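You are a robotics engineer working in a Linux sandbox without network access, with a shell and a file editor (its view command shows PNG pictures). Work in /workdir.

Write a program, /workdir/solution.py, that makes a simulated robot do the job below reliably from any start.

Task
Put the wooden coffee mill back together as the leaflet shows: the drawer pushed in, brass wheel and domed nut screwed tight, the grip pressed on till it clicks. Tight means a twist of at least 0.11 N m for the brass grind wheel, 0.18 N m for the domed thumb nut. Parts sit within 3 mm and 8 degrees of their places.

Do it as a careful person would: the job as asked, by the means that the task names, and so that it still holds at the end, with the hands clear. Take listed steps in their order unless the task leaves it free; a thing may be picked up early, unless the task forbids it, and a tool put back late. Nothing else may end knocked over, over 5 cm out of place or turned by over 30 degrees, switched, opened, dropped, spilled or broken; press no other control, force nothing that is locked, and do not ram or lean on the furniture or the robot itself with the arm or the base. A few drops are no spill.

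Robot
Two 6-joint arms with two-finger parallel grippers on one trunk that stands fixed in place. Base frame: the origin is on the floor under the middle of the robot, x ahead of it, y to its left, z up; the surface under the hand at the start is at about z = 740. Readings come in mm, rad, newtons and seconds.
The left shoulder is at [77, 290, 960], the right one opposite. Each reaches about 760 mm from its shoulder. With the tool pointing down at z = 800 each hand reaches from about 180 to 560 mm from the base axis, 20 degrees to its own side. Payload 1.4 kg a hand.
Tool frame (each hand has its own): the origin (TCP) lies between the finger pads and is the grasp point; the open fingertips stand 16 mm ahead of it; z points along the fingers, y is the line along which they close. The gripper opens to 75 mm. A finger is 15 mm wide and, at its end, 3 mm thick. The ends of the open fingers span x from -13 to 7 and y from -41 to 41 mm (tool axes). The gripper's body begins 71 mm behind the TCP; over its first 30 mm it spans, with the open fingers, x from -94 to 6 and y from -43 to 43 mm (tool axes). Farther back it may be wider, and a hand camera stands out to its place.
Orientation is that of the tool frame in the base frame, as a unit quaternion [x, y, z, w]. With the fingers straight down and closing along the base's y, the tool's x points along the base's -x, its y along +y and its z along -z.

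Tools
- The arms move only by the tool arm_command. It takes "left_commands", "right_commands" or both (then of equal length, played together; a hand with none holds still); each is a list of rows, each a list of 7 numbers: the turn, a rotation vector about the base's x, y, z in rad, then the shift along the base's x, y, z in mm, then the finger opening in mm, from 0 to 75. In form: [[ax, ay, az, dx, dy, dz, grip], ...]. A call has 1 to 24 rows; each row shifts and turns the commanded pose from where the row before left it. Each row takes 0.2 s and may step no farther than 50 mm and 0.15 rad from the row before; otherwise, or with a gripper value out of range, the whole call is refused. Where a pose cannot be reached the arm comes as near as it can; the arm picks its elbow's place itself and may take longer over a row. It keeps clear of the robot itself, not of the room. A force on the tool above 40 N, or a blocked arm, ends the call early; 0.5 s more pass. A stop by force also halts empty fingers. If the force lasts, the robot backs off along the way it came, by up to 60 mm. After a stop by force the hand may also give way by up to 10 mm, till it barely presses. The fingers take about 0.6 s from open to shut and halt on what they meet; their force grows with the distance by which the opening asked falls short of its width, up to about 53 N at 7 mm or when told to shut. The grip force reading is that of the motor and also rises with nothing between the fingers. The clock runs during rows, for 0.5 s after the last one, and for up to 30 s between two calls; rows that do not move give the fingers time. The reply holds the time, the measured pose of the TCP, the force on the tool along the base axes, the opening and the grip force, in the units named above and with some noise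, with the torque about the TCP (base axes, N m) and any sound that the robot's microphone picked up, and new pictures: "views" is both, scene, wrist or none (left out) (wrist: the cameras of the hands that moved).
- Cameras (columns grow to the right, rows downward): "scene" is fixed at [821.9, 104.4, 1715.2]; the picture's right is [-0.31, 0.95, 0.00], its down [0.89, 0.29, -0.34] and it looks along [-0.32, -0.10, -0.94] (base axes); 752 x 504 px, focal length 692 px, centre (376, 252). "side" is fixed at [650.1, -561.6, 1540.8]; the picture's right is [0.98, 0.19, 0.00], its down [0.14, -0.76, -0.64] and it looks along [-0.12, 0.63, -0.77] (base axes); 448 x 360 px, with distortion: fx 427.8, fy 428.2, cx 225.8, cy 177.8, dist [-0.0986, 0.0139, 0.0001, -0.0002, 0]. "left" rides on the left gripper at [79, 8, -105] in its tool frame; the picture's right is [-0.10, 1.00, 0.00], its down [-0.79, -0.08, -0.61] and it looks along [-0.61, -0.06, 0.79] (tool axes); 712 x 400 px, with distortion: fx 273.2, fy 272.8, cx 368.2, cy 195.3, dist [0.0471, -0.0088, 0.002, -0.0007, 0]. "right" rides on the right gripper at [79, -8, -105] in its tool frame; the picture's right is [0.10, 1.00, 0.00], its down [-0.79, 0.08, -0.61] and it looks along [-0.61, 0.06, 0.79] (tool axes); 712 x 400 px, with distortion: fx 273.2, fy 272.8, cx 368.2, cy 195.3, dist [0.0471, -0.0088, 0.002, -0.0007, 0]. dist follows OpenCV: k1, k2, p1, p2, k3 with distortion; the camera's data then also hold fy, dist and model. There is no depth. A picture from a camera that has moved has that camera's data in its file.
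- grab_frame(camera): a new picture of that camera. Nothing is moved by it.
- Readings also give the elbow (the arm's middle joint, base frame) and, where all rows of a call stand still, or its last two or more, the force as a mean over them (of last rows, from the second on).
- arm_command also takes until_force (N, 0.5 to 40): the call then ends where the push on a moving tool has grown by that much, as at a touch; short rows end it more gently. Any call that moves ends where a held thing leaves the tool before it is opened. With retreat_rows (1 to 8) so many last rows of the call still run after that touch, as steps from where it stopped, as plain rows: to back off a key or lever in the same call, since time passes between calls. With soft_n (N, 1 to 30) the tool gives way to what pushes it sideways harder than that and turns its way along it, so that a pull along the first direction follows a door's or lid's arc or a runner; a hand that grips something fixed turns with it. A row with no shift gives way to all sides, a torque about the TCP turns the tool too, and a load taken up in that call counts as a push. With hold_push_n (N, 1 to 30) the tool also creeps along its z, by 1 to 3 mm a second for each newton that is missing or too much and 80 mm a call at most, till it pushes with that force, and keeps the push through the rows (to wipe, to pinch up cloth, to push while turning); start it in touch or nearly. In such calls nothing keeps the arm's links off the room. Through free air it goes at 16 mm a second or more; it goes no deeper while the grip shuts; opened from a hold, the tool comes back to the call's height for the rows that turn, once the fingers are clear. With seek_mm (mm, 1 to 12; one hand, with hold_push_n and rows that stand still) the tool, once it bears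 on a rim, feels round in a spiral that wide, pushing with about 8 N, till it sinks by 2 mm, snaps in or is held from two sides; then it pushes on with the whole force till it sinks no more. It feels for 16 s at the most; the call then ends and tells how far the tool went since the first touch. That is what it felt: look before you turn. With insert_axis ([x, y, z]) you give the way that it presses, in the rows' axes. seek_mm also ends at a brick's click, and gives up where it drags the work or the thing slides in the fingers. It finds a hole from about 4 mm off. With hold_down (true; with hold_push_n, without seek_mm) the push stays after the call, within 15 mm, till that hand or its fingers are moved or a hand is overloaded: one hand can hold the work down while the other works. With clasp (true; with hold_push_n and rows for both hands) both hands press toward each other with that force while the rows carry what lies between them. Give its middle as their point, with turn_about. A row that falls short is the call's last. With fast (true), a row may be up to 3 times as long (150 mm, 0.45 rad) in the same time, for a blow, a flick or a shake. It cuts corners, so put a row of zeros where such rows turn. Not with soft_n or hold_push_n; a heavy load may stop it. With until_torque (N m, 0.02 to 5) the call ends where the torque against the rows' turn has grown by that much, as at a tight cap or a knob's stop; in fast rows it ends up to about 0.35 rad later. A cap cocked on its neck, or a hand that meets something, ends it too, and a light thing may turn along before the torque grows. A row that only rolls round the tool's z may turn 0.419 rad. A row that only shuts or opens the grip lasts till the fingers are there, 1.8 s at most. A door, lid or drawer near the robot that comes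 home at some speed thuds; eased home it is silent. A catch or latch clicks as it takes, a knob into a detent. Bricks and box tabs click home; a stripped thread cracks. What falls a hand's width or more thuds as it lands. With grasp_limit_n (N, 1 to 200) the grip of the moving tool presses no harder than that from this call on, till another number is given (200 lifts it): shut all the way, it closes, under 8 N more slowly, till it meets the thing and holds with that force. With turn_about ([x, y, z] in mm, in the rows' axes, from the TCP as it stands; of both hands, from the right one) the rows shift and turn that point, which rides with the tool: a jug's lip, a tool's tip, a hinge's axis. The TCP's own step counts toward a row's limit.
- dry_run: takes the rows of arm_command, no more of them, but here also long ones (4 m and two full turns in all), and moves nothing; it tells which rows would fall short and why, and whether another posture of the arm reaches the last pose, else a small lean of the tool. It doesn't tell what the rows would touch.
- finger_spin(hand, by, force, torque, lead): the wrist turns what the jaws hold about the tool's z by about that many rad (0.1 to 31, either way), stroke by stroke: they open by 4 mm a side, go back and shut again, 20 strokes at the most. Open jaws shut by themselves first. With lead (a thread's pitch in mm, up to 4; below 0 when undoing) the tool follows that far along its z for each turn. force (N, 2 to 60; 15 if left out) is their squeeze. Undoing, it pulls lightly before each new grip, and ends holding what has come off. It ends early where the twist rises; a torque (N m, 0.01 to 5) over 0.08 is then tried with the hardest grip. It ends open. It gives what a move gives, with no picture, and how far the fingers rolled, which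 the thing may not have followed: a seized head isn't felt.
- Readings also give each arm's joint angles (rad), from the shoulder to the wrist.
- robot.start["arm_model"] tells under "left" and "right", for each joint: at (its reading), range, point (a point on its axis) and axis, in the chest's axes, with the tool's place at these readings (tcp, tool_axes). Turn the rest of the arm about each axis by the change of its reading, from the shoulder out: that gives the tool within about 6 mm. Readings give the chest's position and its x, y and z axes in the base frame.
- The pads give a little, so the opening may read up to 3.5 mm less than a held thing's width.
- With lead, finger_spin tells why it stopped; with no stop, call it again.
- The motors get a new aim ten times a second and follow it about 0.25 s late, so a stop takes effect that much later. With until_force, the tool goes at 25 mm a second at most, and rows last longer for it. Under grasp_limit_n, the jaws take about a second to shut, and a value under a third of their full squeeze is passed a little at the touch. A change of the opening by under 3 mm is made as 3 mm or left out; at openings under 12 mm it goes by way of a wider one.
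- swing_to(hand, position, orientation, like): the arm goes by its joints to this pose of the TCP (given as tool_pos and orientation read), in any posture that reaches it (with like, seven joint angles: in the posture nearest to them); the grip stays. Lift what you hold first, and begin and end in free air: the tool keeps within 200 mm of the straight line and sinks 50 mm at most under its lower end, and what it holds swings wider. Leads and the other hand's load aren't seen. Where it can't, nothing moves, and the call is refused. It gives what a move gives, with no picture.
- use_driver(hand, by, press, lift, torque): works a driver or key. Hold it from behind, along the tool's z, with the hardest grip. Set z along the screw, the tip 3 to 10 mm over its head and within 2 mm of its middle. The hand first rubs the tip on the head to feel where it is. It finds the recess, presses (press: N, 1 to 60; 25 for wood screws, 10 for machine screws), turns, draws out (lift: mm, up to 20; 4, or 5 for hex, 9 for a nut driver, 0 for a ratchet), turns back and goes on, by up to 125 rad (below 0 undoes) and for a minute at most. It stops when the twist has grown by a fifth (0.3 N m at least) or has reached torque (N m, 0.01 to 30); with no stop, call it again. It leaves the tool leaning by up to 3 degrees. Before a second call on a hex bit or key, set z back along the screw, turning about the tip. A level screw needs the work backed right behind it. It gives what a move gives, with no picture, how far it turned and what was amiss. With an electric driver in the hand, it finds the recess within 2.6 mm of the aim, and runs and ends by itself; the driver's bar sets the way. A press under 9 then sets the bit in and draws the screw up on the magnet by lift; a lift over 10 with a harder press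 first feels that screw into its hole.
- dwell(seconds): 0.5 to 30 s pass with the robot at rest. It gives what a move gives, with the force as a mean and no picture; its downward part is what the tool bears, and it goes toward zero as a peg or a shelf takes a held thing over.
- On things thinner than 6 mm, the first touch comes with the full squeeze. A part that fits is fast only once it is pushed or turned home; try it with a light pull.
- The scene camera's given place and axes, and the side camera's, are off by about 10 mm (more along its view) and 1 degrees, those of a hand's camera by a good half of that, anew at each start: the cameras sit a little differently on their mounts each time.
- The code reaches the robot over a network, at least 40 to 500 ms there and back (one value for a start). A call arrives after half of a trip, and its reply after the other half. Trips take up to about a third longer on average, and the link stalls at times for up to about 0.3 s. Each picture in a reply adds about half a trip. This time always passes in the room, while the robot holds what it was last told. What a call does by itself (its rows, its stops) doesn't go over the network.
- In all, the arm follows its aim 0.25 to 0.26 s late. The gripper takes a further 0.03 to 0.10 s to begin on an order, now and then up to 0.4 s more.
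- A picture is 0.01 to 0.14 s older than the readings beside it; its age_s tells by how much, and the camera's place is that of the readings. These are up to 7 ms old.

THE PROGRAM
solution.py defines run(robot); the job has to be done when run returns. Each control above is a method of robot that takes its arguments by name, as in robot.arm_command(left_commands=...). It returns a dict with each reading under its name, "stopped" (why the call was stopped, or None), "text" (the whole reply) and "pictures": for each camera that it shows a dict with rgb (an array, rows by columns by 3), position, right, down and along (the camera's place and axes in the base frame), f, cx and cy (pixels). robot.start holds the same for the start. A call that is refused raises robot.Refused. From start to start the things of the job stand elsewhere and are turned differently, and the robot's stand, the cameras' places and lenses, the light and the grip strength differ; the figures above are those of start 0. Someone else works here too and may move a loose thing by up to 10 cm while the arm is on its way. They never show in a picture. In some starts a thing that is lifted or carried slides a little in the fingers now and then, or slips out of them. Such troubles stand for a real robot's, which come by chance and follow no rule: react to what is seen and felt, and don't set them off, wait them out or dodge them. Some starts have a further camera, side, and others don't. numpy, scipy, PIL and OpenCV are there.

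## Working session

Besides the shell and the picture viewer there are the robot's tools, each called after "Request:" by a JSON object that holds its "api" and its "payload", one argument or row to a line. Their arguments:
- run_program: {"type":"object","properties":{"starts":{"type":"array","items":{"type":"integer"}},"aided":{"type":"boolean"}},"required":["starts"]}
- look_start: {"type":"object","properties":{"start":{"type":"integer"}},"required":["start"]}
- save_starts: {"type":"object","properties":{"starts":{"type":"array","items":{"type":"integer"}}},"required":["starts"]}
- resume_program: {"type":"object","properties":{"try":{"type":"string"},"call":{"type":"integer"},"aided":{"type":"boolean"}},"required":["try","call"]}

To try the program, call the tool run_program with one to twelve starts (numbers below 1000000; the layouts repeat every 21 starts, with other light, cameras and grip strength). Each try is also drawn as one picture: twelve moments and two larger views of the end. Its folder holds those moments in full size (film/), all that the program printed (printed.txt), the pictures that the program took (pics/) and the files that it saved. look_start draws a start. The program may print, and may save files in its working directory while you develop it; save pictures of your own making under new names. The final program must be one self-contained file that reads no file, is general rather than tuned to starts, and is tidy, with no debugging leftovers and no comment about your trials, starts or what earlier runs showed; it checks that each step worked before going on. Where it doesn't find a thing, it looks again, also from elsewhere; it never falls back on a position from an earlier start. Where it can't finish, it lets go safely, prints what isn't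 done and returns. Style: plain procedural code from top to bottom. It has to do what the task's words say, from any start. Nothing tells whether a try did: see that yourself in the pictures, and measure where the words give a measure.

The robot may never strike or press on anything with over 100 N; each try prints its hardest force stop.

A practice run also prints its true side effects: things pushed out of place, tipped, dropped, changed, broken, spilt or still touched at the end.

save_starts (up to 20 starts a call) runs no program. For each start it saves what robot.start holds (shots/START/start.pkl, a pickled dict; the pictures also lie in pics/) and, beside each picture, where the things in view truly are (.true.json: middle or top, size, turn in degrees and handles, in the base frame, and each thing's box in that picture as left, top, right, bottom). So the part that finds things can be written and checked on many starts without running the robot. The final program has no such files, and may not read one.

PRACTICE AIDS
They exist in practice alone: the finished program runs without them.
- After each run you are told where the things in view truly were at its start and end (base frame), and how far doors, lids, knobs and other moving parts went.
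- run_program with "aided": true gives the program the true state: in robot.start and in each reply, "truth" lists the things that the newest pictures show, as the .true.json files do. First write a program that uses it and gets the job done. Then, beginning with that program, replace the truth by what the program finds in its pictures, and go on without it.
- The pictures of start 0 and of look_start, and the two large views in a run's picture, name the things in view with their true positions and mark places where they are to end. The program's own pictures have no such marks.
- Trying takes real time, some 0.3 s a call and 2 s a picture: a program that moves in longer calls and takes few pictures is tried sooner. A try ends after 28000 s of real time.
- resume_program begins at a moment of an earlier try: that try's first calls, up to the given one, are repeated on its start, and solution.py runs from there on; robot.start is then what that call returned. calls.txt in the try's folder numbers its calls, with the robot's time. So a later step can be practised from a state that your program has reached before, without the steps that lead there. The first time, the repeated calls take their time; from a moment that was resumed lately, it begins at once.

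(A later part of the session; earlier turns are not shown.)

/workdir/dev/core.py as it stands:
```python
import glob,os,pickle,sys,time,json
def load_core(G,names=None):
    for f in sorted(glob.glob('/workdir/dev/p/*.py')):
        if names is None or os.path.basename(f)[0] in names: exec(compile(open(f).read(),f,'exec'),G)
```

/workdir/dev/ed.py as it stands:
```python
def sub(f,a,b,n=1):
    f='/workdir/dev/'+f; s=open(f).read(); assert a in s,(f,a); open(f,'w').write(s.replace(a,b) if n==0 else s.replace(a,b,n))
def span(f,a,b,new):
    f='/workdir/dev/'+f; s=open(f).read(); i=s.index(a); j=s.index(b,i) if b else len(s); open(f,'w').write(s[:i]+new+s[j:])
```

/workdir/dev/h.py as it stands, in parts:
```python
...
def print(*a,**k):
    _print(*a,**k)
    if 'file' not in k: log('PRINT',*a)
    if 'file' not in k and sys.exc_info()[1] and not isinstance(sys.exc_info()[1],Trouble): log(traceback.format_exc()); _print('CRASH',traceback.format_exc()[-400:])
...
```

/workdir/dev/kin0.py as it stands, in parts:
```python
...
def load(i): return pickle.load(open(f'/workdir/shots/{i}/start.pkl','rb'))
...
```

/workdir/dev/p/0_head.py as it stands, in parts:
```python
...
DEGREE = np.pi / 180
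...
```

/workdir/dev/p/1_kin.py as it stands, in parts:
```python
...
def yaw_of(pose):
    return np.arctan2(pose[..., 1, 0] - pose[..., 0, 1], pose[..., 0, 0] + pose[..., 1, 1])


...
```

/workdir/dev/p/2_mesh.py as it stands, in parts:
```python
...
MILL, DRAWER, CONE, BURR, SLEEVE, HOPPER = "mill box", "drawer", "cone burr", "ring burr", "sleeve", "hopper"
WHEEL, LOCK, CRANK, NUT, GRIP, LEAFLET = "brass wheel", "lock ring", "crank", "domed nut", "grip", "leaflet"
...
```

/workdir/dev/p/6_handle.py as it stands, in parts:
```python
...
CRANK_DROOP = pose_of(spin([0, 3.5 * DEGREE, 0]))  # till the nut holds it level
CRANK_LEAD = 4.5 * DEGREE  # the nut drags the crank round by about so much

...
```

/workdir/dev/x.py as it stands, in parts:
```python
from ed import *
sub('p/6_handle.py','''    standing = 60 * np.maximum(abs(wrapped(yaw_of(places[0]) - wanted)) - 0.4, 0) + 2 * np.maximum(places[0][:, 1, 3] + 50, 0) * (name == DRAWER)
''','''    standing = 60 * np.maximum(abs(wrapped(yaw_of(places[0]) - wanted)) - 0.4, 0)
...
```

```bash
cd /workdir/dev; ls /workdir/start0/pics; cat /workdir/shots/60/*scene*.true.json /workdir/shots/60/pics/*scene*.true.json 2>/dev/null | head -c 2500
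```

```text
000_left.json
000_left.png
000_right.json
000_right.png
000_scene.json
000_scene.png
000_side.json
000_side.png
{"time_s": 0.0, "things": [{"name": "table mill box", "centre": [455.0, 8.0, 835.0], "size": [128.0, 128.0, 190.0], "yaw": 84.0, "tilt": 0, "foot_top_z": [740.0, 930.0], "box": [324, 145, 436, 265]}, {"name": "cone burr", "centre": [606.0, -44.0, 753.0], "size": [30.0, 30.0, 26.0], "yaw": 65.0, "tilt": 0, "foot_top_z": [740.0, 766.0], "box": [306, 286, 327, 307]}, {"name": "ring burr", "centre": [450.0, -113.0, 750.0], "size": [44.0, 43.0, 20.0], "yaw": 92.0, "tilt": 0, "foot_top_z": [740.0, 760.0], "box": [288, 167, 319, 198]}, {"name": "white sleeve", "centre": [534.0, -182.0, 751.0], "size": [16.0, 16.0, 22.0], "yaw": 77.0, "tilt": 0, "foot_top_z": [740.0, 762.0], "box": [235, 215, 249, 229]}, {"name": "green hopper", "centre": [442.0, -228.0, 764.0], "size": [84.0, 82.0, 49.0], "yaw": 79.0, "tilt": 0, "foot_top_z": [740.0, 789.0], "box": [198, 120, 258, 179]}, {"name": "red lock ring", "centre": [407.0, 204.0, 744.0], "size": [24.0, 24.0, 8.0], "yaw": 111.0, "tilt": 0, "foot_top_z": [740.0, 748.0], "box": [507, 208, 524, 225]}, {"name": "black crank", "centre": [511.0, 188.0, 751.0], "size": [98.0, 22.0, 22.0], "yaw": 72.0, "tilt": 0, "foot_top_z": [740.0, 762.0], "box": [458, 256, 516, 301]}, {"name": "grounds tray", "centre": [711.0, -83.0, 759.0], "size": [56.0, 106.0, 38.0], "yaw": 10.0, "tilt": 0, "foot_top_z": [740.0, 778.0], "box": [229, 335, 308, 382]}, {"name": "brass grind wheel", "centre": [431.0, 126.0, 746.0], "size": [32.0, 32.0, 12.0], "yaw": 59.0, "tilt": 0, "foot_top_z": [740.0, 752.0], "box": [450, 205, 472, 227]}, {"name": "domed thumb nut", "centre": [705.0, 9.0, 751.0], "size": [26.0, 26.0, 22.0], "yaw": 127.0, "tilt": 0, "foot_top_z":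 [740.0, 761.0], "box": [322, 363, 340, 382]}, {"name": "wooden crank grip", "centre": [631.0, 97.0, 759.0], "size": [29.0, 29.0, 37.0], "yaw": 76.0, "tilt": 0, "foot_top_z": [740.0, 777.0], "box": [395, 329, 415, 350]}, {"name": "leaflet", "centre": [261.0, -10.0, 873.0], "size": [420.0, 193.0, 265.0], "yaw": 90.0, "tilt": 0, "foot_top_z": [740.0, 1005.0], "box": [256, 0, 591, 184]}, {"name": "leaflet", "centre": [261.0, -620.0, 873.0], "size": [420.0, 193.0, 265.0], "yaw": 90.0, "tilt": 0, "foot_top_z": [740.0, 1005.0], "box": [0, 0, 168, 73]}, {"name": "blue clock rim", "centre": [490.0, -415.0, 749.0], "size": [172.0, 172.0, 18.0], "yaw": 90.0, "tilt": 0, "foot_top_z": [740.0, 758.0], "box": [46, 95, 164, 208]}, {"name": "tide clock case", "centre": [515.0, -620.0, 760.0], "size": [170.0, 200.0, 4
```

```bash
cd /workdir; ls v | head -50; python3 - <<'E'
import json
d=json.load(open([f for f in __import__('glob').glob('/workdir/shots/60/**/*scene*.true.json',recursive=True)][0]))
print([k for k in d if k!='things']); print({k:d[k] for k in d if k!='things'})
E
ls runs/078_start122 runs/078_start122/film; ls runs/078_start122/pics | wc -l; du -sh runs; df -h /workdir | tail -1
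```

```text
a.png
b.png
s0.png
s15.png
s2.png
sc0.png
sc1.png
sc2.png
sc3.png
sc4.png
['time_s']
{'time_s': 0.0}
runs/078_start122:
calls.txt
ck_brass_wheel.pkl
ck_cal.pkl
ck_cone_burr.pkl
ck_crank.pkl
ck_domed_nut.pkl
ck_drawer.pkl
ck_grip.pkl
ck_hopper.pkl
ck_lock_ring.pkl
ck_ring_burr.pkl
ck_sleeve.pkl
film
film.png
fit_085_box.pkl
fit_094_box.pkl
fit_097_box.pkl
fit_100_drawer.pkl
fit_112_box.pkl
fit_122_box.pkl
fit_134_box.pkl
fit_136_box.pkl
fit_142_burr.pkl
fit_152_box.pkl
fit_152_burr.pkl
fit_170_box.pkl
fit_200_hopper.pkl
fit_202_burr.pkl
fit_215_box.pkl
fit_215_burr.pkl
fit_234_box.pkl
fit_242_sleeve.pkl
fit_255_box.pkl
fit_255_sleeve.pkl
fit_275_box.pkl
fit_283_hopper.pkl
fit_296_box.pkl
fit_296_hopper.pkl
fit_315_box.pkl
fit_323_wheel.pkl
fit_335_box.pkl
fit_335_wheel.pkl
fit_350_box.pkl
fit_352_box.pkl
fit_421_box.pkl
fit_428_ring.pkl
fit_442_box.pkl
fit_442_ring.pkl
fit_453_box.pkl
fit_461_crank.pkl
fit_471_box.pkl
fit_471_crank.pkl
fit_483_box.pkl
fit_491_nut.pkl
fit_505_box.pkl
fit_505_nut.pkl
fit_516_box.pkl
fit_519_box.pkl
fit_598_box.pkl
fit_601_box.pkl
fit_609_grip.pkl
fit_620_box.pkl
fit_620_grip.pkl
fit_629_box.pkl
fit_642_box.pkl
log.txt
ov_001_c85_box_left.jpg
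ov_002_c85_box_left.jpg
ov_003_c94_box_left.jpg
ov_004_c94_box_left.jpg
ov_005_c97_box_left.jpg
ov_006_c97_box_left.jpg
ov_007_c100_drawer_right.jpg
ov_008_c100_drawer_right.jpg
ov_009_c112_box_right.jpg
ov_010_c112_box_scene.jpg
ov_011_c122_box_right.jpg
ov_012_c122_box_scene.jpg
ov_013_c134_box_right.jpg
ov_014_c134_box_right.jpg
ov_015_c134_box_right.jpg
ov_016_c136_box_scene.jpg
ov_017_c136_box_scene.jpg
ov_018_c136_box_scene.jpg
ov_019_c142_burr_right.jpg
ov_020_c142_burr_right.jpg
ov_021_c152_box_right.jpg
ov_022_c152_box_left.jpg
ov_023_c152_box_right.jpg
ov_024_c152_box_left.jpg
ov_025_c152_burr_right.jpg
ov_026_c152_burr_left.jpg
ov_027_c170_box_right.jpg
ov_028_c170_box_left.jpg
ov_029_c170_box_right.jpg
ov_030_c170_box_left.jpg
ov_031_c200_hopper_right.jpg
ov_032_c200_hopper_right.jpg
ov_033_c200_hopper_right.jpg
ov_034_c200_hopper_right.jpg
ov_035_c200_hopper_right.jpg
ov_036_c200_hopper_right.jpg
ov_037_c200_hopper_right.jpg
ov_038_c200_hopper_right.jpg
ov_039_c200_hopper_right.jpg
ov_040_c200_hopper_right.jpg
ov_041_c200_hopper_right.jpg
ov_042_c200_hopper_right.jpg
ov_043_c200_hopper_right.jpg
ov_044_c200_hopper_right.jpg
ov_045_c200_hopper_right.jpg
ov_046_c200_hopper_right.jpg
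ov_047_c200_hopper_right.jpg
ov_048_c200_hopper_right.jpg
ov_049_c200_hopper_right.jpg
ov_050_c200_hopper_right.jpg
ov_051_c200_hopper_right.jpg
ov_052_c200_hopper_right.jpg
ov_053_c202_burr_right.jpg
ov_054_c202_burr_right.jpg
ov_055_c215_box_right.jpg
ov_056_c215_box_left.jpg
ov_057_c215_box_right.jpg
ov_058_c215_box_left.jpg
ov_059_c215_burr_right.jpg
ov_060_c215_burr_left.jpg
ov_061_c234_box_right.jpg
ov_062_c234_box_left.jpg
ov_063_c234_box_right.jpg
ov_064_c234_box_left.jpg
ov_065_c242_sleeve_right.jpg
ov_066_c242_sleeve_right.jpg
ov_067_c255_box_right.jpg
ov_068_c255_box_left.jpg
ov_069_c255_box_right.jpg
ov_070_c255_box_left.jpg
ov_071_c255_sleeve_right.jpg
ov_072_c255_sleeve_left.jpg
ov_073_c275_box_right.jpg
ov_074_c275_box_left.jpg
ov_075_c275_box_right.jpg
ov_076_c275_box_left.jpg
ov_077_c283_hopper_right.jpg
ov_078_c283_hopper_right.jpg
ov_079_c296_box_right.jpg
ov_080_c296_box_left.jpg
ov_081_c296_box_right.jpg
ov_082_c296_box_left.jpg
ov_083_c296_hopper_right.jpg
ov_084_c296_hopper_left.jpg
ov_085_c315_box_right.jpg
ov_086_c315_box_left.jpg
ov_087_c315_box_right.jpg
ov_088_c315_box_left.jpg
ov_089_c323_wheel_left.jpg
ov_090_c323_wheel_left.jpg
ov_091_c335_box_left.jpg
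ov_092_c335_box_right.jpg
ov_093_c335_box_left.jpg
ov_094_c335_box_right.jpg
ov_095_c335_wheel_left.jpg
ov_096_c335_wheel_right.jpg
ov_097_c350_box_left.jpg
ov_098_c350_box_right.jpg
ov_099_c350_box_left.jpg
ov_100_c350_box_right.jpg
ov_101_c352_box_left.jpg
ov_102_c352_box_left.jpg
ov_103_c421_box_left.jpg
ov_104_c421_box_right.jpg
ov_105_c421_box_left.jpg
ov_106_c421_box_right.jpg
ov_107_c428_ring_left.jpg
ov_108_c428_ring_left.jpg
ov_109_c442_box_left.jpg
ov_110_c442_box_right.jpg
ov_111_c442_box_left.jpg
ov_112_c442_box_right.jpg
ov_113_c442_ring_left.jpg
ov_114_c442_ring_right.jpg
ov_115_c453_box_left.jpg
ov_116_c453_box_right.jpg
ov_117_c453_box_left.jpg
ov_118_c453_box_right.jpg
ov_119_c461_crank_left.jpg
ov_120_c461_crank_left.jpg
ov_121_c471_box_left.jpg
ov_122_c471_box_right.jpg
ov_123_c471_box_left.jpg
ov_124_c471_box_right.jpg
ov_125_c471_crank_left.jpg
ov_126_c471_crank_right.jpg
ov_127_c483_box_left.jpg
ov_128_c483_box_right.jpg
ov_129_c483_box_left.jpg
ov_130_c483_box_right.jpg
ov_131_c491_nut_left.jpg
ov_132_c491_nut_left.jpg
ov_133_c505_box_left.jpg
ov_134_c505_box_right.jpg
ov_135_c505_box_left.jpg
ov_136_c505_box_right.jpg
ov_137_c505_nut_left.jpg
ov_138_c505_nut_right.jpg
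ov_139_c516_box_left.jpg
ov_140_c516_box_right.jpg
ov_141_c516_box_left.jpg
ov_142_c516_box_right.jpg
ov_143_c519_box_left.jpg
ov_144_c519_box_left.jpg
ov_145_c598_box_left.jpg
ov_146_c598_box_right.jpg
ov_147_c598_box_left.jpg
ov_148_c598_box_right.jpg
ov_149_c601_box_left.jpg
ov_150_c601_box_right.jpg
ov_151_c601_box_scene.jpg
ov_152_c601_box_left.jpg
ov_153_c601_box_right.jpg
ov_154_c601_box_scene.jpg
ov_155_c609_grip_left.jpg
ov_156_c609_grip_left.jpg
ov_157_c620_box_left.jpg
ov_158_c620_box_right.jpg
ov_159_c620_box_left.jpg
ov_160_c620_box_right.jpg
ov_161_c620_grip_left.jpg
ov_162_c620_grip_right.jpg
ov_163_c629_box_left.jpg
ov_164_c629_box_right.jpg
ov_165_c629_box_left.jpg
ov_166_c629_box_right.jpg
ov_167_c642_box_left.jpg
ov_168_c642_box_right.jpg
ov_169_c642_box_left.jpg
ov_170_c642_box_right.jpg
pics
printed.txt
solution.py
trace.txt

runs/078_start122/film:
00_0s.png
01_45s.png
02_100s.png
03_215s.png
04_302s.png
05_485s.png
06_678s.png
07_808s.png
08_1004s.png
09_1160s.png
10_1435s.png
11_1625s.png
254
21G	runs
/dev/vda        252G   23G   59G  29% /
```

View /workdir/start0/pics/000_scene.png

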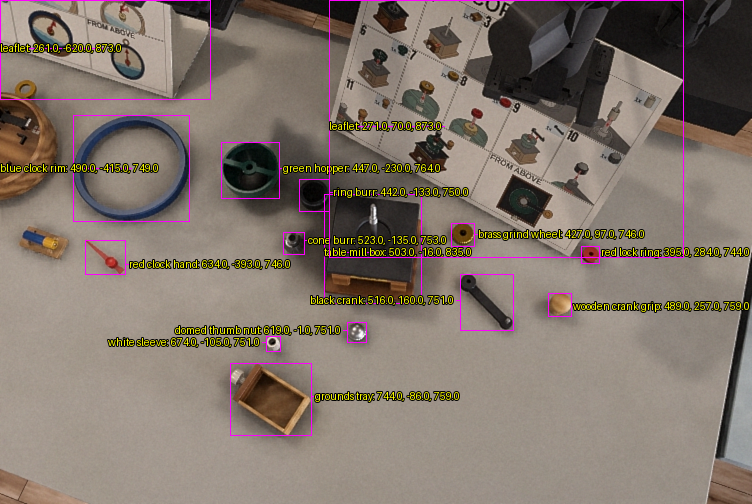

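```bash
cd /workdir/dev; cat > t89.py <<'E'
from lay import *; load_core(globals())
true={'077_start123':-2,'077_start107':0,'077_start109':0,'077_start110':-2,'077_start111':0,'077_start112':0,'077_start115':-1,'077_start116':-4,'077_start119':-1,
'078_start120':-2,'078_start122':-4,'078_start135':2,'078_start105':0,'078_start106':-4,'078_start108':-2,'078_start118':2,'078_start124':0,'078_start125':-1}
for r in true:
    o=[]
    for s in ('crank','domed_nut','grip'):
        W=pickle.load(open(f'/workdir/runs/{r}/ck_{s}.pkl','rb'))['WORLD']
        o.append(np.degrees(yaw_of(np.linalg.inv(W[MILL])@W[CRANK]))); o.append(np.degrees(yaw_of(W[MILL])))
    sys.stdout.write('%s set %.1f after nut %.1f (drag %.1f) true end %d | mill turned %.1f\n'%(r,o[0],o[2],o[2]-o[0],true[r],o[3]-o[1]))
E
python3 t89.py; sed -n '/CK crank/,/CK domed/p' ../runs/078_start122/log.txt | cut -c1-220
```

```text
077_start123 set 3.4 after nut -2.1 (drag -5.5) true end -2 | mill turned -0.2
077_start107 set 3.3 after nut -0.1 (drag -3.4) true end 0 | mill turned -0.2
077_start109 set 4.6 after nut 0.9 (drag -3.8) true end 0 | mill turned -0.1
077_start110 set 2.8 after nut -2.3 (drag -5.1) true end -2 | mill turned 0.6
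077_start111 set 4.1 after nut -0.4 (drag -4.5) true end 0 | mill turned -0.1
077_start112 set 4.9 after nut -0.2 (drag -5.0) true end 0 | mill turned -1.3
077_start115 set 3.5 after nut -1.3 (drag -4.8) true end -1 | mill turned -0.0
077_start116 set 3.4 after nut -3.9 (drag -7.2) true end -4 | mill turned -0.4
077_start119 set 3.5 after nut -1.1 (drag -4.6) true end -1 | mill turned -0.4
078_start120 set 3.3 after nut -1.4 (drag -4.7) true end -2 | mill turned -0.0
078_start122 set 2.9 after nut -3.3 (drag -6.3) true end -4 | mill turned -0.7
078_start135 set 4.5 after nut 1.1 (drag -3.5) true end 2 | mill turned -0.8
078_start105 set 4.0 after nut 0.5 (drag -3.6) true end 0 | mill turned 0.0
078_start106 set 2.3 after nut -3.7 (drag -6.1) true end -4 | mill turned -0.2
078_start108 set 2.9 after nut -1.6 (drag -4.5) true end -2 | mill turned -1.3
078_start118 set 3.1 after nut 1.2 (drag -1.9) true end 2 | mill turned -1.9
078_start124 set 4.8 after nut 0.2 (drag -4.6) true end 0 | mill turned -0.2
078_start125 set 3.3 after nut -0.6 (drag -3.9) true end -1 | mill turned -0.4
[484] CK crank call 484 t 1151.0 cpu 123
[484] withdraw None
[489]    fit 1  mill box 0.86/543 d[-0.9 -0.5  0. ] 0.2
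[489]    fit 1  grip 1.00/20 d[-0.  0. -0.] 0.0
[489]    fit 1  domed nut 1.00/24 d[-0.  0. -0.] 0.0
[489] take domed nut left hd -40 p 52 [640.6  86.9 740. ] lean 0 cpu 123
[491]    fit 1  domed nut 0.95/73 d[ 0.8 -1.7  0.7] 0.0
[491]    fit 1  domed nut 0.97/74 d[-0.2  0.7  0.4] 0.0
[497]   shut at [ 7.4 -0.1 15.4]
[499] took domed nut gap 24.6
[499]   ease 123
[505]    fit 2  mill box 0.77/1354 d[-0.3 -0.3  0.9] 0.3
[505]    fit 2  mill box 0.77/1354 d[-0.3 -0.3  0.9] 0.3
[505]    likeliest domed nut [-1.8  0.4  0.1]
[505]    fit 2  domed nut 0.94/82 d[-0.1  0.  -0. ] 0.2
[505]    likeliest spindle [-0.1  0.2  0. ]
[505]   hold [ -0.1   3.6 199.7] yaw -34.9 lean 1.9 tip [-0.1  0.2]
[510]   lower True [ -0.2   0.  183.1] yaw -35.6 lean 0.5 
[516]    fit 2  mill box 0.81/739 d[ 0.2  0.8 -0.3] 0.2
[516]    fit 2  mill box 0.82/665 d[ 0.2 -0.5 -0.6] 0.5 domed nut 0.97/73 d[ 0.1 -0.4 -0. ] 0.4
[516] seated domed nut 6.5 [  0.1   0.2 183.5] yaw -99.5 lean 0.4 
[516]   strokes left [ 34.   18.2 -86.8]
[519]    fit 1  mill box 0.83/689 d[-0.2 -0.4  0.7] 0.1
[519]    fit 1  mill box 0.81/612 d[0.  0.5 0.1] 0.0 domed nut 1.00/77 d[ 0.4 -0.6 -1.1] 0.1
[519] seated domed nut 5.8 [ -0.7  -0.8 182.8] yaw -99.5 lean 0.1 
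[554]   twist False  
[558]   twist False  
[562]   twist False  
[566]   twist False  
[570]   twist False  
[574]   twist False  
[578]   twist False  
[582]   twist False  
[586]   twist False  
[590]   twist True  
[594]   twist True  
[598]    fit 2  mill box 0.74/1111 d[ 1.8  1.1 -0.3] 0.2
[598]    fit 2  mill box 0.74/1041 d[-0.1  0.5  0. ] 0.1 domed nut 1.00/79 d[ 0.6 -0.3 -0.9] 0.4
[598] seated domed nut 0.0 [ -0.1  -1.  177. ] yaw 0.1 lean 0.4 
[601]    fit 3  mill box 0.78/1665 d[ 0.1 -0.4 -0.1] 0.2
[601]    fit 3  mill box 0.86/1429 d[0.1 0.1 0.1] 0.0 crank 0.91/238 d[-0.4 -0.2 -0. ] 2.1
[601] seated crank -0.1 [ -0.    0.3 161.4] yaw -3.3 lean 1.9 
[602] CK domed_nut call 602 t 1543.0 cpu 130
```

```bash
cd /workdir/dev; python3 - <<'E'
from ed import *
sub('p/6_handle.py',"CRANK_LEAD = 4.5 * DEGREE","CRANK_LEAD = 5.5 * DEGREE")
E
cat p/0_head.py p/5_motion.py
```

```text
"""Puts the wooden coffee mill together with two arms."""
from itertools import product

import cv2
import numpy as np
from scipy import linalg, sparse
from scipy.sparse.csgraph import connected_components
from scipy.spatial.distance import cdist
from scipy.spatial.transform import Rotation

# Lengths are in mm, angles in rad, forces in N.
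UP = np.array([0.0, 0.0, 1.0])
DEGREE = np.pi / 180
TABLE = 740.0
SIDE = {"left": 1.0, "right": -1.0}
OTHER = {"left": "right", "right": "left"}

ARM_ROOT = np.array([60.0, 300.0, 960.0])
UPPER_ARM, FOREARM, TOOL_AHEAD, TOOL_ASIDE = 264.0, np.hypot(245, 60), 166.3, 44.0
JOINT_LOW = np.array([-1.2, -1.5, 0.48, -1.45, -1.45, -1.98])
JOINT_HIGH = np.array([1.2, 2.0, 3.0, 1.45, 1.45, 1.98])
STIFFNESS = np.array([80.0, 80.0, 80.0, 10.0, 10.0, 10.0])  # N m per rad
ROW_GRAIN = np.repeat([10.0, 1e4], 3)
FRICTION = np.array([0.15, 0.25, 0.3, 0.22, 0.25, 0.22]) * DEGREE

# What an arm's readings leave out: where each kind of error lies in the vector, its usual value and its spread.
OFFSET, SAG, PLAY, MOUNT, BASE = (slice(k, k + 6) for k in range(0, 30, 6))
USUAL_ERRORS = np.r_[np.zeros(6), np.array([0, 0.045, 0.035, 0.32, 0.37, 0]) * DEGREE,
                     -0.37, -0.04, -0.04, -0.03, -0.12, -0.14, np.zeros(6), 0, 0, 0, 0, -0.9 * DEGREE, 0]
ERROR_SPREAD = np.r_[np.array([1, 1, 1, 4, 2.5, 3]) * DEGREE, np.array([1e-3, 0.012, 0.02, 0.06, 0.1, 1e-3]) * DEGREE,
                     0.1, 0.03, 0.03, 0.03, 0.03, 0.05, 7, 4, 7, np.full(3, 0.4 * DEGREE),
                     12, 4, 6, np.array([0.2, 0.2, 0.01]) * DEGREE]
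EDGE_NOISE = 0.7
POSE_SLACK = np.r_[0.35, 0.6, 0.35, np.full(3, 0.07 * DEGREE)]
SCENE_SLACK = np.r_[15, 15, 25, np.full(3, 1.2 * DEGREE)]

ARM = {}       # per hand: calibration, last command and what it holds
WORLD = {}     # per thing: its pose in the room
MOUNTED = []   # the things that ride on the mill
LINK = {}      # the robot and its newest readings
RANDOM = np.random.default_rng(0)


class Trouble(Exception):
    """A step of the job that could not be done."""


# ---------------------------------------------------------------- keeping clear

def hand_balls(gap, load=None):
    """Balls (x, y, z, radius) in the tool's axes that cover the fingers and what they hold."""
    sections = ((-8, 1.2, 14), (-14, 2, 7), (-19, 2.6, -1), (-24, 3.5, -11), (-29, 5.5, -23), (-36, 8.5, -38), (-48, 11.5, -55))
    balls = [(x, side * (gap / 2 + thick), z, thick + 0.5)
             for side in (1, -1) for back, thick, z in sections for x in np.linspace(back, 6 - thick, 4)]
    if load is not None:
        name, hold = load
        points = SHAPES[name]["points"]
        points = points[np.unique(points // (EXTENT[name] / 4) @ [1, 99, 9999], return_index=True)[1]]
        balls += [(*point, 0.0) for point in apply(hold, points)]
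    return np.array(balls)


def arm_balls(hand, links, balls):
    """Centres and radii of these balls on the tool, and of further ones that cover the arm, for each row of joints."""
    tool, (root, knee, bend, cuff, palm, under) = chain(hand, links)
    body = ([(x, 0, -72, 10) for x in (-20, -36, -52)] + [(x, y, -86, 17) for x in (-9, -44, -79) for y in (-31, 0, 31)]
            + [(-91, y, -74, 4) for y in (-40, 0, 40)] + [(-44, 0, z, 33) for z in (-110, -135, -160, -180)])
    camera = ([(x, 6 * SIDE[hand], -124, 9) for x in (0, 20, 40, 60)] + [(83, 8 * SIDE[hand], -123, 14)]
              + [(x, y + 8 * SIDE[hand], z, 2) for x, z in ((99.5, -123), (87.5, -108)) for y in (-9, 9)])
    balls, tool = np.r_[balls, body, camera], tool @ ARM[hand]["fingers"]
    upper, fore = np.linspace(0.35, 1, 13)[:, None], np.linspace(0.15, 1, 11)[:, None]
    centres = np.concatenate([balls[:, :3] @ np.swapaxes(tool[:, :3, :3], 1, 2) + tool[:, None, :3, 3],
                              root[:, None] + upper * (knee - root)[:, None], bend[:, None] + fore * (cuff - bend)[:, None],
                              np.stack([(5 * root + knee) / 6, knee, cuff, palm - 55 * under, cuff - 45 * under], 1)], 1)
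    return apply(ARM[hand]["base"], centres), np.r_[balls[:, 3], np.full(13, 30.5), np.full(11, 29), 40, 45, 42, 38, 30]


def solids_of(name, pose):
    return [(pose @ local, half, rounding) for local, half, rounding in SOLIDS[name]]


def solids_but(*names):
    """The solids of all things but these, and of the places that are not this job's."""
    return KEEP_OUT + [solid for name, pose in WORLD.items() if name not in names for solid in solids_of(name, pose)]


def distance_to(solids, points):
    """How far each point lies outside of the nearest solid."""
    columns = np.ascontiguousarray(points.reshape(-1, 3).T, np.float32)
    nearest = np.full(columns.shape[1], np.inf, np.float32)
    for pose, half, rounding in solids:
        inward = np.float32(np.linalg.inv(pose))
        x, y, z = abs(inward[:3, :3] @ columns + inward[:3, 3:]) - np.float32(half - [rounding, rounding, 0])[:, None]
        flat = np.sqrt(np.maximum(x, 0) ** 2 + np.maximum(y, 0) ** 2) + np.minimum(np.maximum(x, y), 0) - np.float32(rounding)
        nearest = np.minimum(nearest, np.sqrt(np.maximum(flat, 0) ** 2 + np.maximum(z, 0) ** 2) + np.minimum(np.maximum(flat, z), 0))
    return nearest.reshape(points.shape[:-1]).astype(float)


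def clearance(hand, links, balls, solids, both=True):
    """The least distance from the arm to the solids, the table and the other arm, for each row of joints.

    The fingers and their load may come down to the table.
    """
    centres, radii = arm_balls(hand, links, balls)
    room = np.minimum(distance_to(solids, centres), centres[..., 2] - TABLE + 8 * (np.arange(len(radii)) < len(balls))) - radii
    if both:
        other = OTHER[hand]
        others, other_radii = arm_balls(other, link_joints(other, tool_now(other))[None], hand_balls(gap_of(other))[1::4])
        apart = cdist(centres.reshape(-1, 3), others[0]) - other_radii
        room = np.minimum(room, apart.min(1).reshape(room.shape) - radii - 6)
    return room.min(1)


def room_for(hand, tools, balls, solids, both=True):
    """The clearance at true tool poses, of any array shape; -100 out of reach, and near a posture that has just failed."""
    links = link_joints(hand, tools.reshape(-1, 4, 4))
    left = range_left(hand, links) * (abs(links - ARM[hand]["avoid"]).max(1) > 0.15)
    room, within = np.full(len(links), -100.0), np.where(left > 0)[0]
    for part in np.array_split(within, len(within) // 400 + 1):
        if len(part):
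            room[part] = np.minimum(clearance(hand, links[part], balls, solids, both), 4 + 200 * left[part])
    return room.reshape(tools.shape[:-2])


def route(hand, goal, margin, gap):
    """Corners of a way in joint space from where the arm is to the goal's joints."""
    arm = ARM[hand]
    balls, solids = hand_balls(gap, arm["load"]), solids_but(*(arm["load"] or ())[:1])
    start = link_joints(hand, tool_now(hand))
    ends = np.array([start, goal])
    end_room = np.minimum(clearance(hand, ends, balls, solids), margin) - 1

    def passable(a, b):
        links = a + (b - a) * np.linspace(1, 0, int(abs(b - a).max() / 0.025) + 2)[:, None]
        needed = np.minimum((end_room + 50 * abs(links[:, None] - ends).max(2)).min(1), margin)
        return all((clearance(hand, links[part], balls, solids) >= needed[part]).all() for part in (slice(0, None, 9), slice(None)))

    trees, way = ([[start]], [[goal]]), [start, goal] if passable(start, goal) else None
    for turn in range(3000):
        if way:
            break
        near, far = trees[turn % 2], trees[1 - turn % 2]
        wander = RANDOM.uniform(0.2, 1) ** 2 * (0.3 + turn / 600)
        corner = near[RANDOM.integers(len(near))][-1] + wander * RANDOM.normal([0, -0.6, 0, 0, 0, 0], [0.5, 1, 1, 1, 0.6, 0.6])
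        branch = min(near, key=lambda path: abs(path[-1] - corner).sum())
        if range_left(hand, corner) > 0 and chain(hand, corner)[0][2, 3] < 1200 and passable(branch[-1], corner):
            near.append(branch + [corner])
            for other in sorted(far, key=lambda path: abs(path[-1] - corner).sum())[:2]:
                if not way and passable(corner, other[-1]):
                    way = (near[-1] + other[::-1])[::1 - 2 * (turn % 2)]
    if not way:
        raise Trouble(f"the {hand} arm finds no free way")
    corners = way[:1]
    while len(way) > 1:
        way = way[next(k for k in range(len(way) - 1, 0, -1) if k == 1 or passable(way[0], way[k])):]
        corners.append(way[0])
    for k, share in ((k, share) for share in (0.6, 0.4, 0.4, 0.2, 0.2) for k in range(1, len(corners) - 1)):
        pulled = corners[k] + share * ((corners[k - 1] + corners[k + 1]) / 2 - corners[k])
        if passable(corners[k - 1], pulled) and passable(corners[k + 1], pulled):
            corners[k] = pulled
    return corners


# ---------------------------------------------------------------- moving

def read_pose(hand):
    reading = LINK["reading"]
    return pose_of(Rotation.from_quat(reading[hand + "_orientation"]).as_matrix(), reading[hand + "_tool_pos"])


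def posture(hand):
    """The motors' angles, and by how much they trail their aim."""
    joints = unchain(hand, read_pose(hand))
    return joints, unchain(hand, ARM[hand]["aim"]) - joints


def tool_now(hand):
    return true_tool(hand, *posture(hand))


def gap_of(hand):
    return float(np.clip(LINK["reading"][hand + "_finger_gap"], 0, 75))


def send(hand, aims, opening=None, rest=1, **options):
    """Sets the fingers, plays a row of commanded poses and rests for some rows; returns why it was stopped, if it was."""
    arm, steps = ARM[hand], []
    if opening is not None:
        arm["opening"], steps = float(np.clip(opening, 0, 75)), [np.zeros(6)]
    for aim in aims:
        # The robot takes shifts in tenths of a millimetre.
        steps.append(np.rint(step_between(arm["aim"], aim) * ROW_GRAIN) / ROW_GRAIN)
        arm["aim"] = nudged(arm["aim"], steps[-1])
    # A stretched arm goes on swinging for a while.
    rest += 5 * (unchain(hand, arm["aim"])[2] < 0.85)
    rows = np.array([[*step[3:], *step[:3], arm["opening"]] for step in steps + [np.zeros(6)] * rest])
    for part in np.array_split(rows, -(-len(rows) // 24)):
        try:
            LINK["reading"] = LINK["robot"].arm_command(**{hand + "_commands": part.tolist()}, **options)
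        except LINK["robot"].Refused as refusal:
            arm["aim"] = read_pose(hand)
            raise Trouble(f"a move of the {hand} arm was refused ({refusal})") from refusal
        LINK["heard"] += str(LINK["reading"].get("heard", ""))
        stopped = LINK["reading"]["stopped"] or next((key for key in LINK["reading"] if "out of reach" in key), None)
        if stopped:
            # A stop of one arm leaves both aiming at where they are.
            for side in SIDE if LINK["reading"]["stopped"] else [hand]:
                ARM[side]["aim"] = read_pose(side)
            break
    if arm["load"]:
        name, hold = arm["load"]
        WORLD[name] = tool_now(hand) @ hold
        if gap_of(hand) < arm["held"] - 4:
            arm["load"] = None
            forget(name)
            raise Trouble(f"the {name} slipped out of the fingers")
    return stopped


def paced(hand, aims, pace):
    """Picks poses along a fine row of joint angles: they ease in and out, and no step is much longer than pace (mm)."""
    poses = chain(hand, np.clip(aims, JOINT_LOW, JOINT_HIGH))[0]
    steps = step_between(poses[:-1], poses[1:])
    turns = np.maximum(np.linalg.norm(steps[:, 3:], axis=1), abs(np.diff(aims, axis=0)).max(1))
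    length = np.r_[0, np.cumsum(np.maximum(np.linalg.norm(steps[:, :3], axis=1) / pace, turns / min(0.11, 0.02 * pace)) + 1e-9)]
    count = int(np.ceil(length[-1] + min(2.5, 2 * length[-1])))
    speed = np.minimum(np.minimum(np.arange(1, count + 1), np.arange(count, 0, -1)), 3)
    at = np.interp(np.cumsum(speed) / speed.sum() * length[-1], length, np.arange(len(poses)))
    index = np.minimum(at.astype(int), len(steps) - 1)
    return nudged(poses[index], steps[index] * (at - index)[:, None])


def between(start, end, count=12):
    return nudged(start, np.linspace(0, 1, count)[:, None] * step_between(start, end))


def aims_for(hand, tools, push=None):
    """The motors' angles for true poses, led by what it takes to bear the load and to push (N, N m) at the tool."""
    arm = ARM[hand]
    motors = motor_joints(hand, link_joints(hand, tools))
    wrench = np.r_[0, 0, WEIGHT.get(arm["load"][0], 0) if arm["load"] else 0, 0, 0, 0] + (0 if push is None else push)
    return motors + (jacobian(hand, motors) @ wrench[..., None])[..., 0] / STIFFNESS


def follow(hand, tools, pace=20.0, push=None, **options):
    """Moves through a fine row of true poses, which begins where the tool is."""
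    aims = aims_for(hand, tools, push)
    if abs(aims - np.clip(aims, JOINT_LOW, JOINT_HIGH)).max() > 0.3:
        raise Trouble(f"the {hand} arm does not reach that far")
    aims += FRICTION * np.clip(np.gradient(aims, axis=0) * len(aims) / (2 * FRICTION), -1, 1)
    aims += np.linspace(1, 0, len(aims))[:, None] * (unchain(hand, ARM[hand]["aim"]) - aims[0])
    return send(hand, paced(hand, aims, pace), **options)


def glide(hand, tool, pace=15.0, **options):
    return follow(hand, between(tool_now(hand), tool), pace, **options)


def travel(hand, tool, pace=32.0, margin=14.0, **options):
    """Goes to a true pose by a free way."""
    corners = route(hand, link_joints(hand, tool), margin, options.get("opening", gap_of(hand)))
    for a, b in zip(corners, corners[1:]):
        if follow(hand, ARM[hand]["base"] @ chain(hand, np.linspace(a, b, 40))[0] @ ARM[hand]["fingers"], pace, **options):
            raise Trouble(f"the {hand} arm was stopped on its way")


def settle(hand, tool, flat=0.6, high=1.0, tries=8):
    """Leads the motors till the soft arm rests at a true pose; returns whether it got there."""
    gain, last = np.ones(6), np.zeros(6)
    for tried in range(tries + 1):
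        now = tool_now(hand)
        miss = step_between(now, tool)
        if np.hypot(*miss[:2]) < flat and abs(miss[2]) < high and np.linalg.norm(miss[3:]) < 0.8 * DEGREE:
            return True
        if tried < tries:
            aim = unchain(hand, ARM[hand]["aim"])
            change = link_joints(hand, tool) - link_joints(hand, now)
            lead = aim - aims_for(hand, now)
            loose = np.clip(FRICTION - lead * np.sign(change), 0, 2 * FRICTION) * np.clip(change / (0.5 * FRICTION), -1, 1)
            gain, last = np.where(change * last < 0, 0.65 * gain, np.minimum(1.2 * gain, 1)), change
            send(hand, paced(hand, np.linspace(aim, aim + gain * (change + 0.7 * loose), 6), 15))
    return False


def park(hand):
    rest = tool_pose([390, 400 * SIDE[hand], 1020], 0, 20 * DEGREE)
    if np.linalg.norm(step_between(tool_now(hand), rest)[:3]) > 30:
        travel(hand, rest)


def anchor(hand):
    """Rows are steps from the robot's own aim, which may stray from the noted one: in free air, this makes the two alike."""
    aim = ARM[hand]["aim"]
    try:
        LINK["reading"] = LINK["robot"].swing_to(hand=hand, position=aim[:3, 3].tolist(), like=LINK["reading"][hand + "_joint angles"],
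                                                 orientation=Rotation.from_matrix(aim[:3, :3]).as_quat().tolist())
    except LINK["robot"].Refused as refusal:
        print(f"The {hand} arm keeps its aim ({refusal}).")


def watching(hand, eyes, target, pitches, turns=0.0):
    """Tool poses that put the hand's camera at these places, facing a target."""
    sight = target - eyes
    tools = tool_pose(np.zeros(3), np.arctan2(sight[:, 1], sight[:, 0]) + turns, pitches)
    return shifted(tools, eyes - tools[:, :3, :3] @ eye_of(hand)[:3, 3])


def watch(hand, target, depth, across, slope=17 * DEGREE):
    """Brings the hand's camera to look at a point and at what is within some depth under it, about square to a heading."""
    bearings, slopes = RANDOM.uniform(-np.pi, np.pi, 5000), RANDOM.uniform(5 * DEGREE, slope + 23 * DEGREE, 5000)
    distances = 190 + 200 * RANDOM.random(5000) ** 2
    sights = distances[:, None] * (np.sin(slopes)[:, None] * UP - np.cos(slopes)[:, None] * level(bearings))
    tools = watching(hand, target + sights, target, np.pi / 2 - slopes - RANDOM.uniform(18, 40, 5000) * DEGREE)
    room = room_for(hand, tools, hand_balls(75), solids_but())
    hidden = distance_to(solids_but(), target + sights[:, None] * np.linspace(0.25, 0.7, 8)[:, None]).min(1) < 3
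    lowest = np.linalg.inv(tools @ eye_of(hand)) @ np.r_[target - depth * UP, 1]
    merit = (np.minimum(room, 45) - 1000 * (room < 20) - 100 * hidden - 60 * np.cos(bearings - across) ** 2 - 0.1 * distances
             - 0.2 * np.maximum(distances - 270, 0) - 30 * abs(slopes - slope) - 8 * (link_joints(hand, tools)[:, 4:] ** 2).sum(1)
             + 200 * np.minimum(lowest[:, 1] / lowest[:, 2] + 0.5, 0))
    if merit.max() < -500:
        raise Trouble(f"the {hand} hand finds no place to watch from")
    travel(hand, tools[merit.argmax()], opening=75, rest=2)
```

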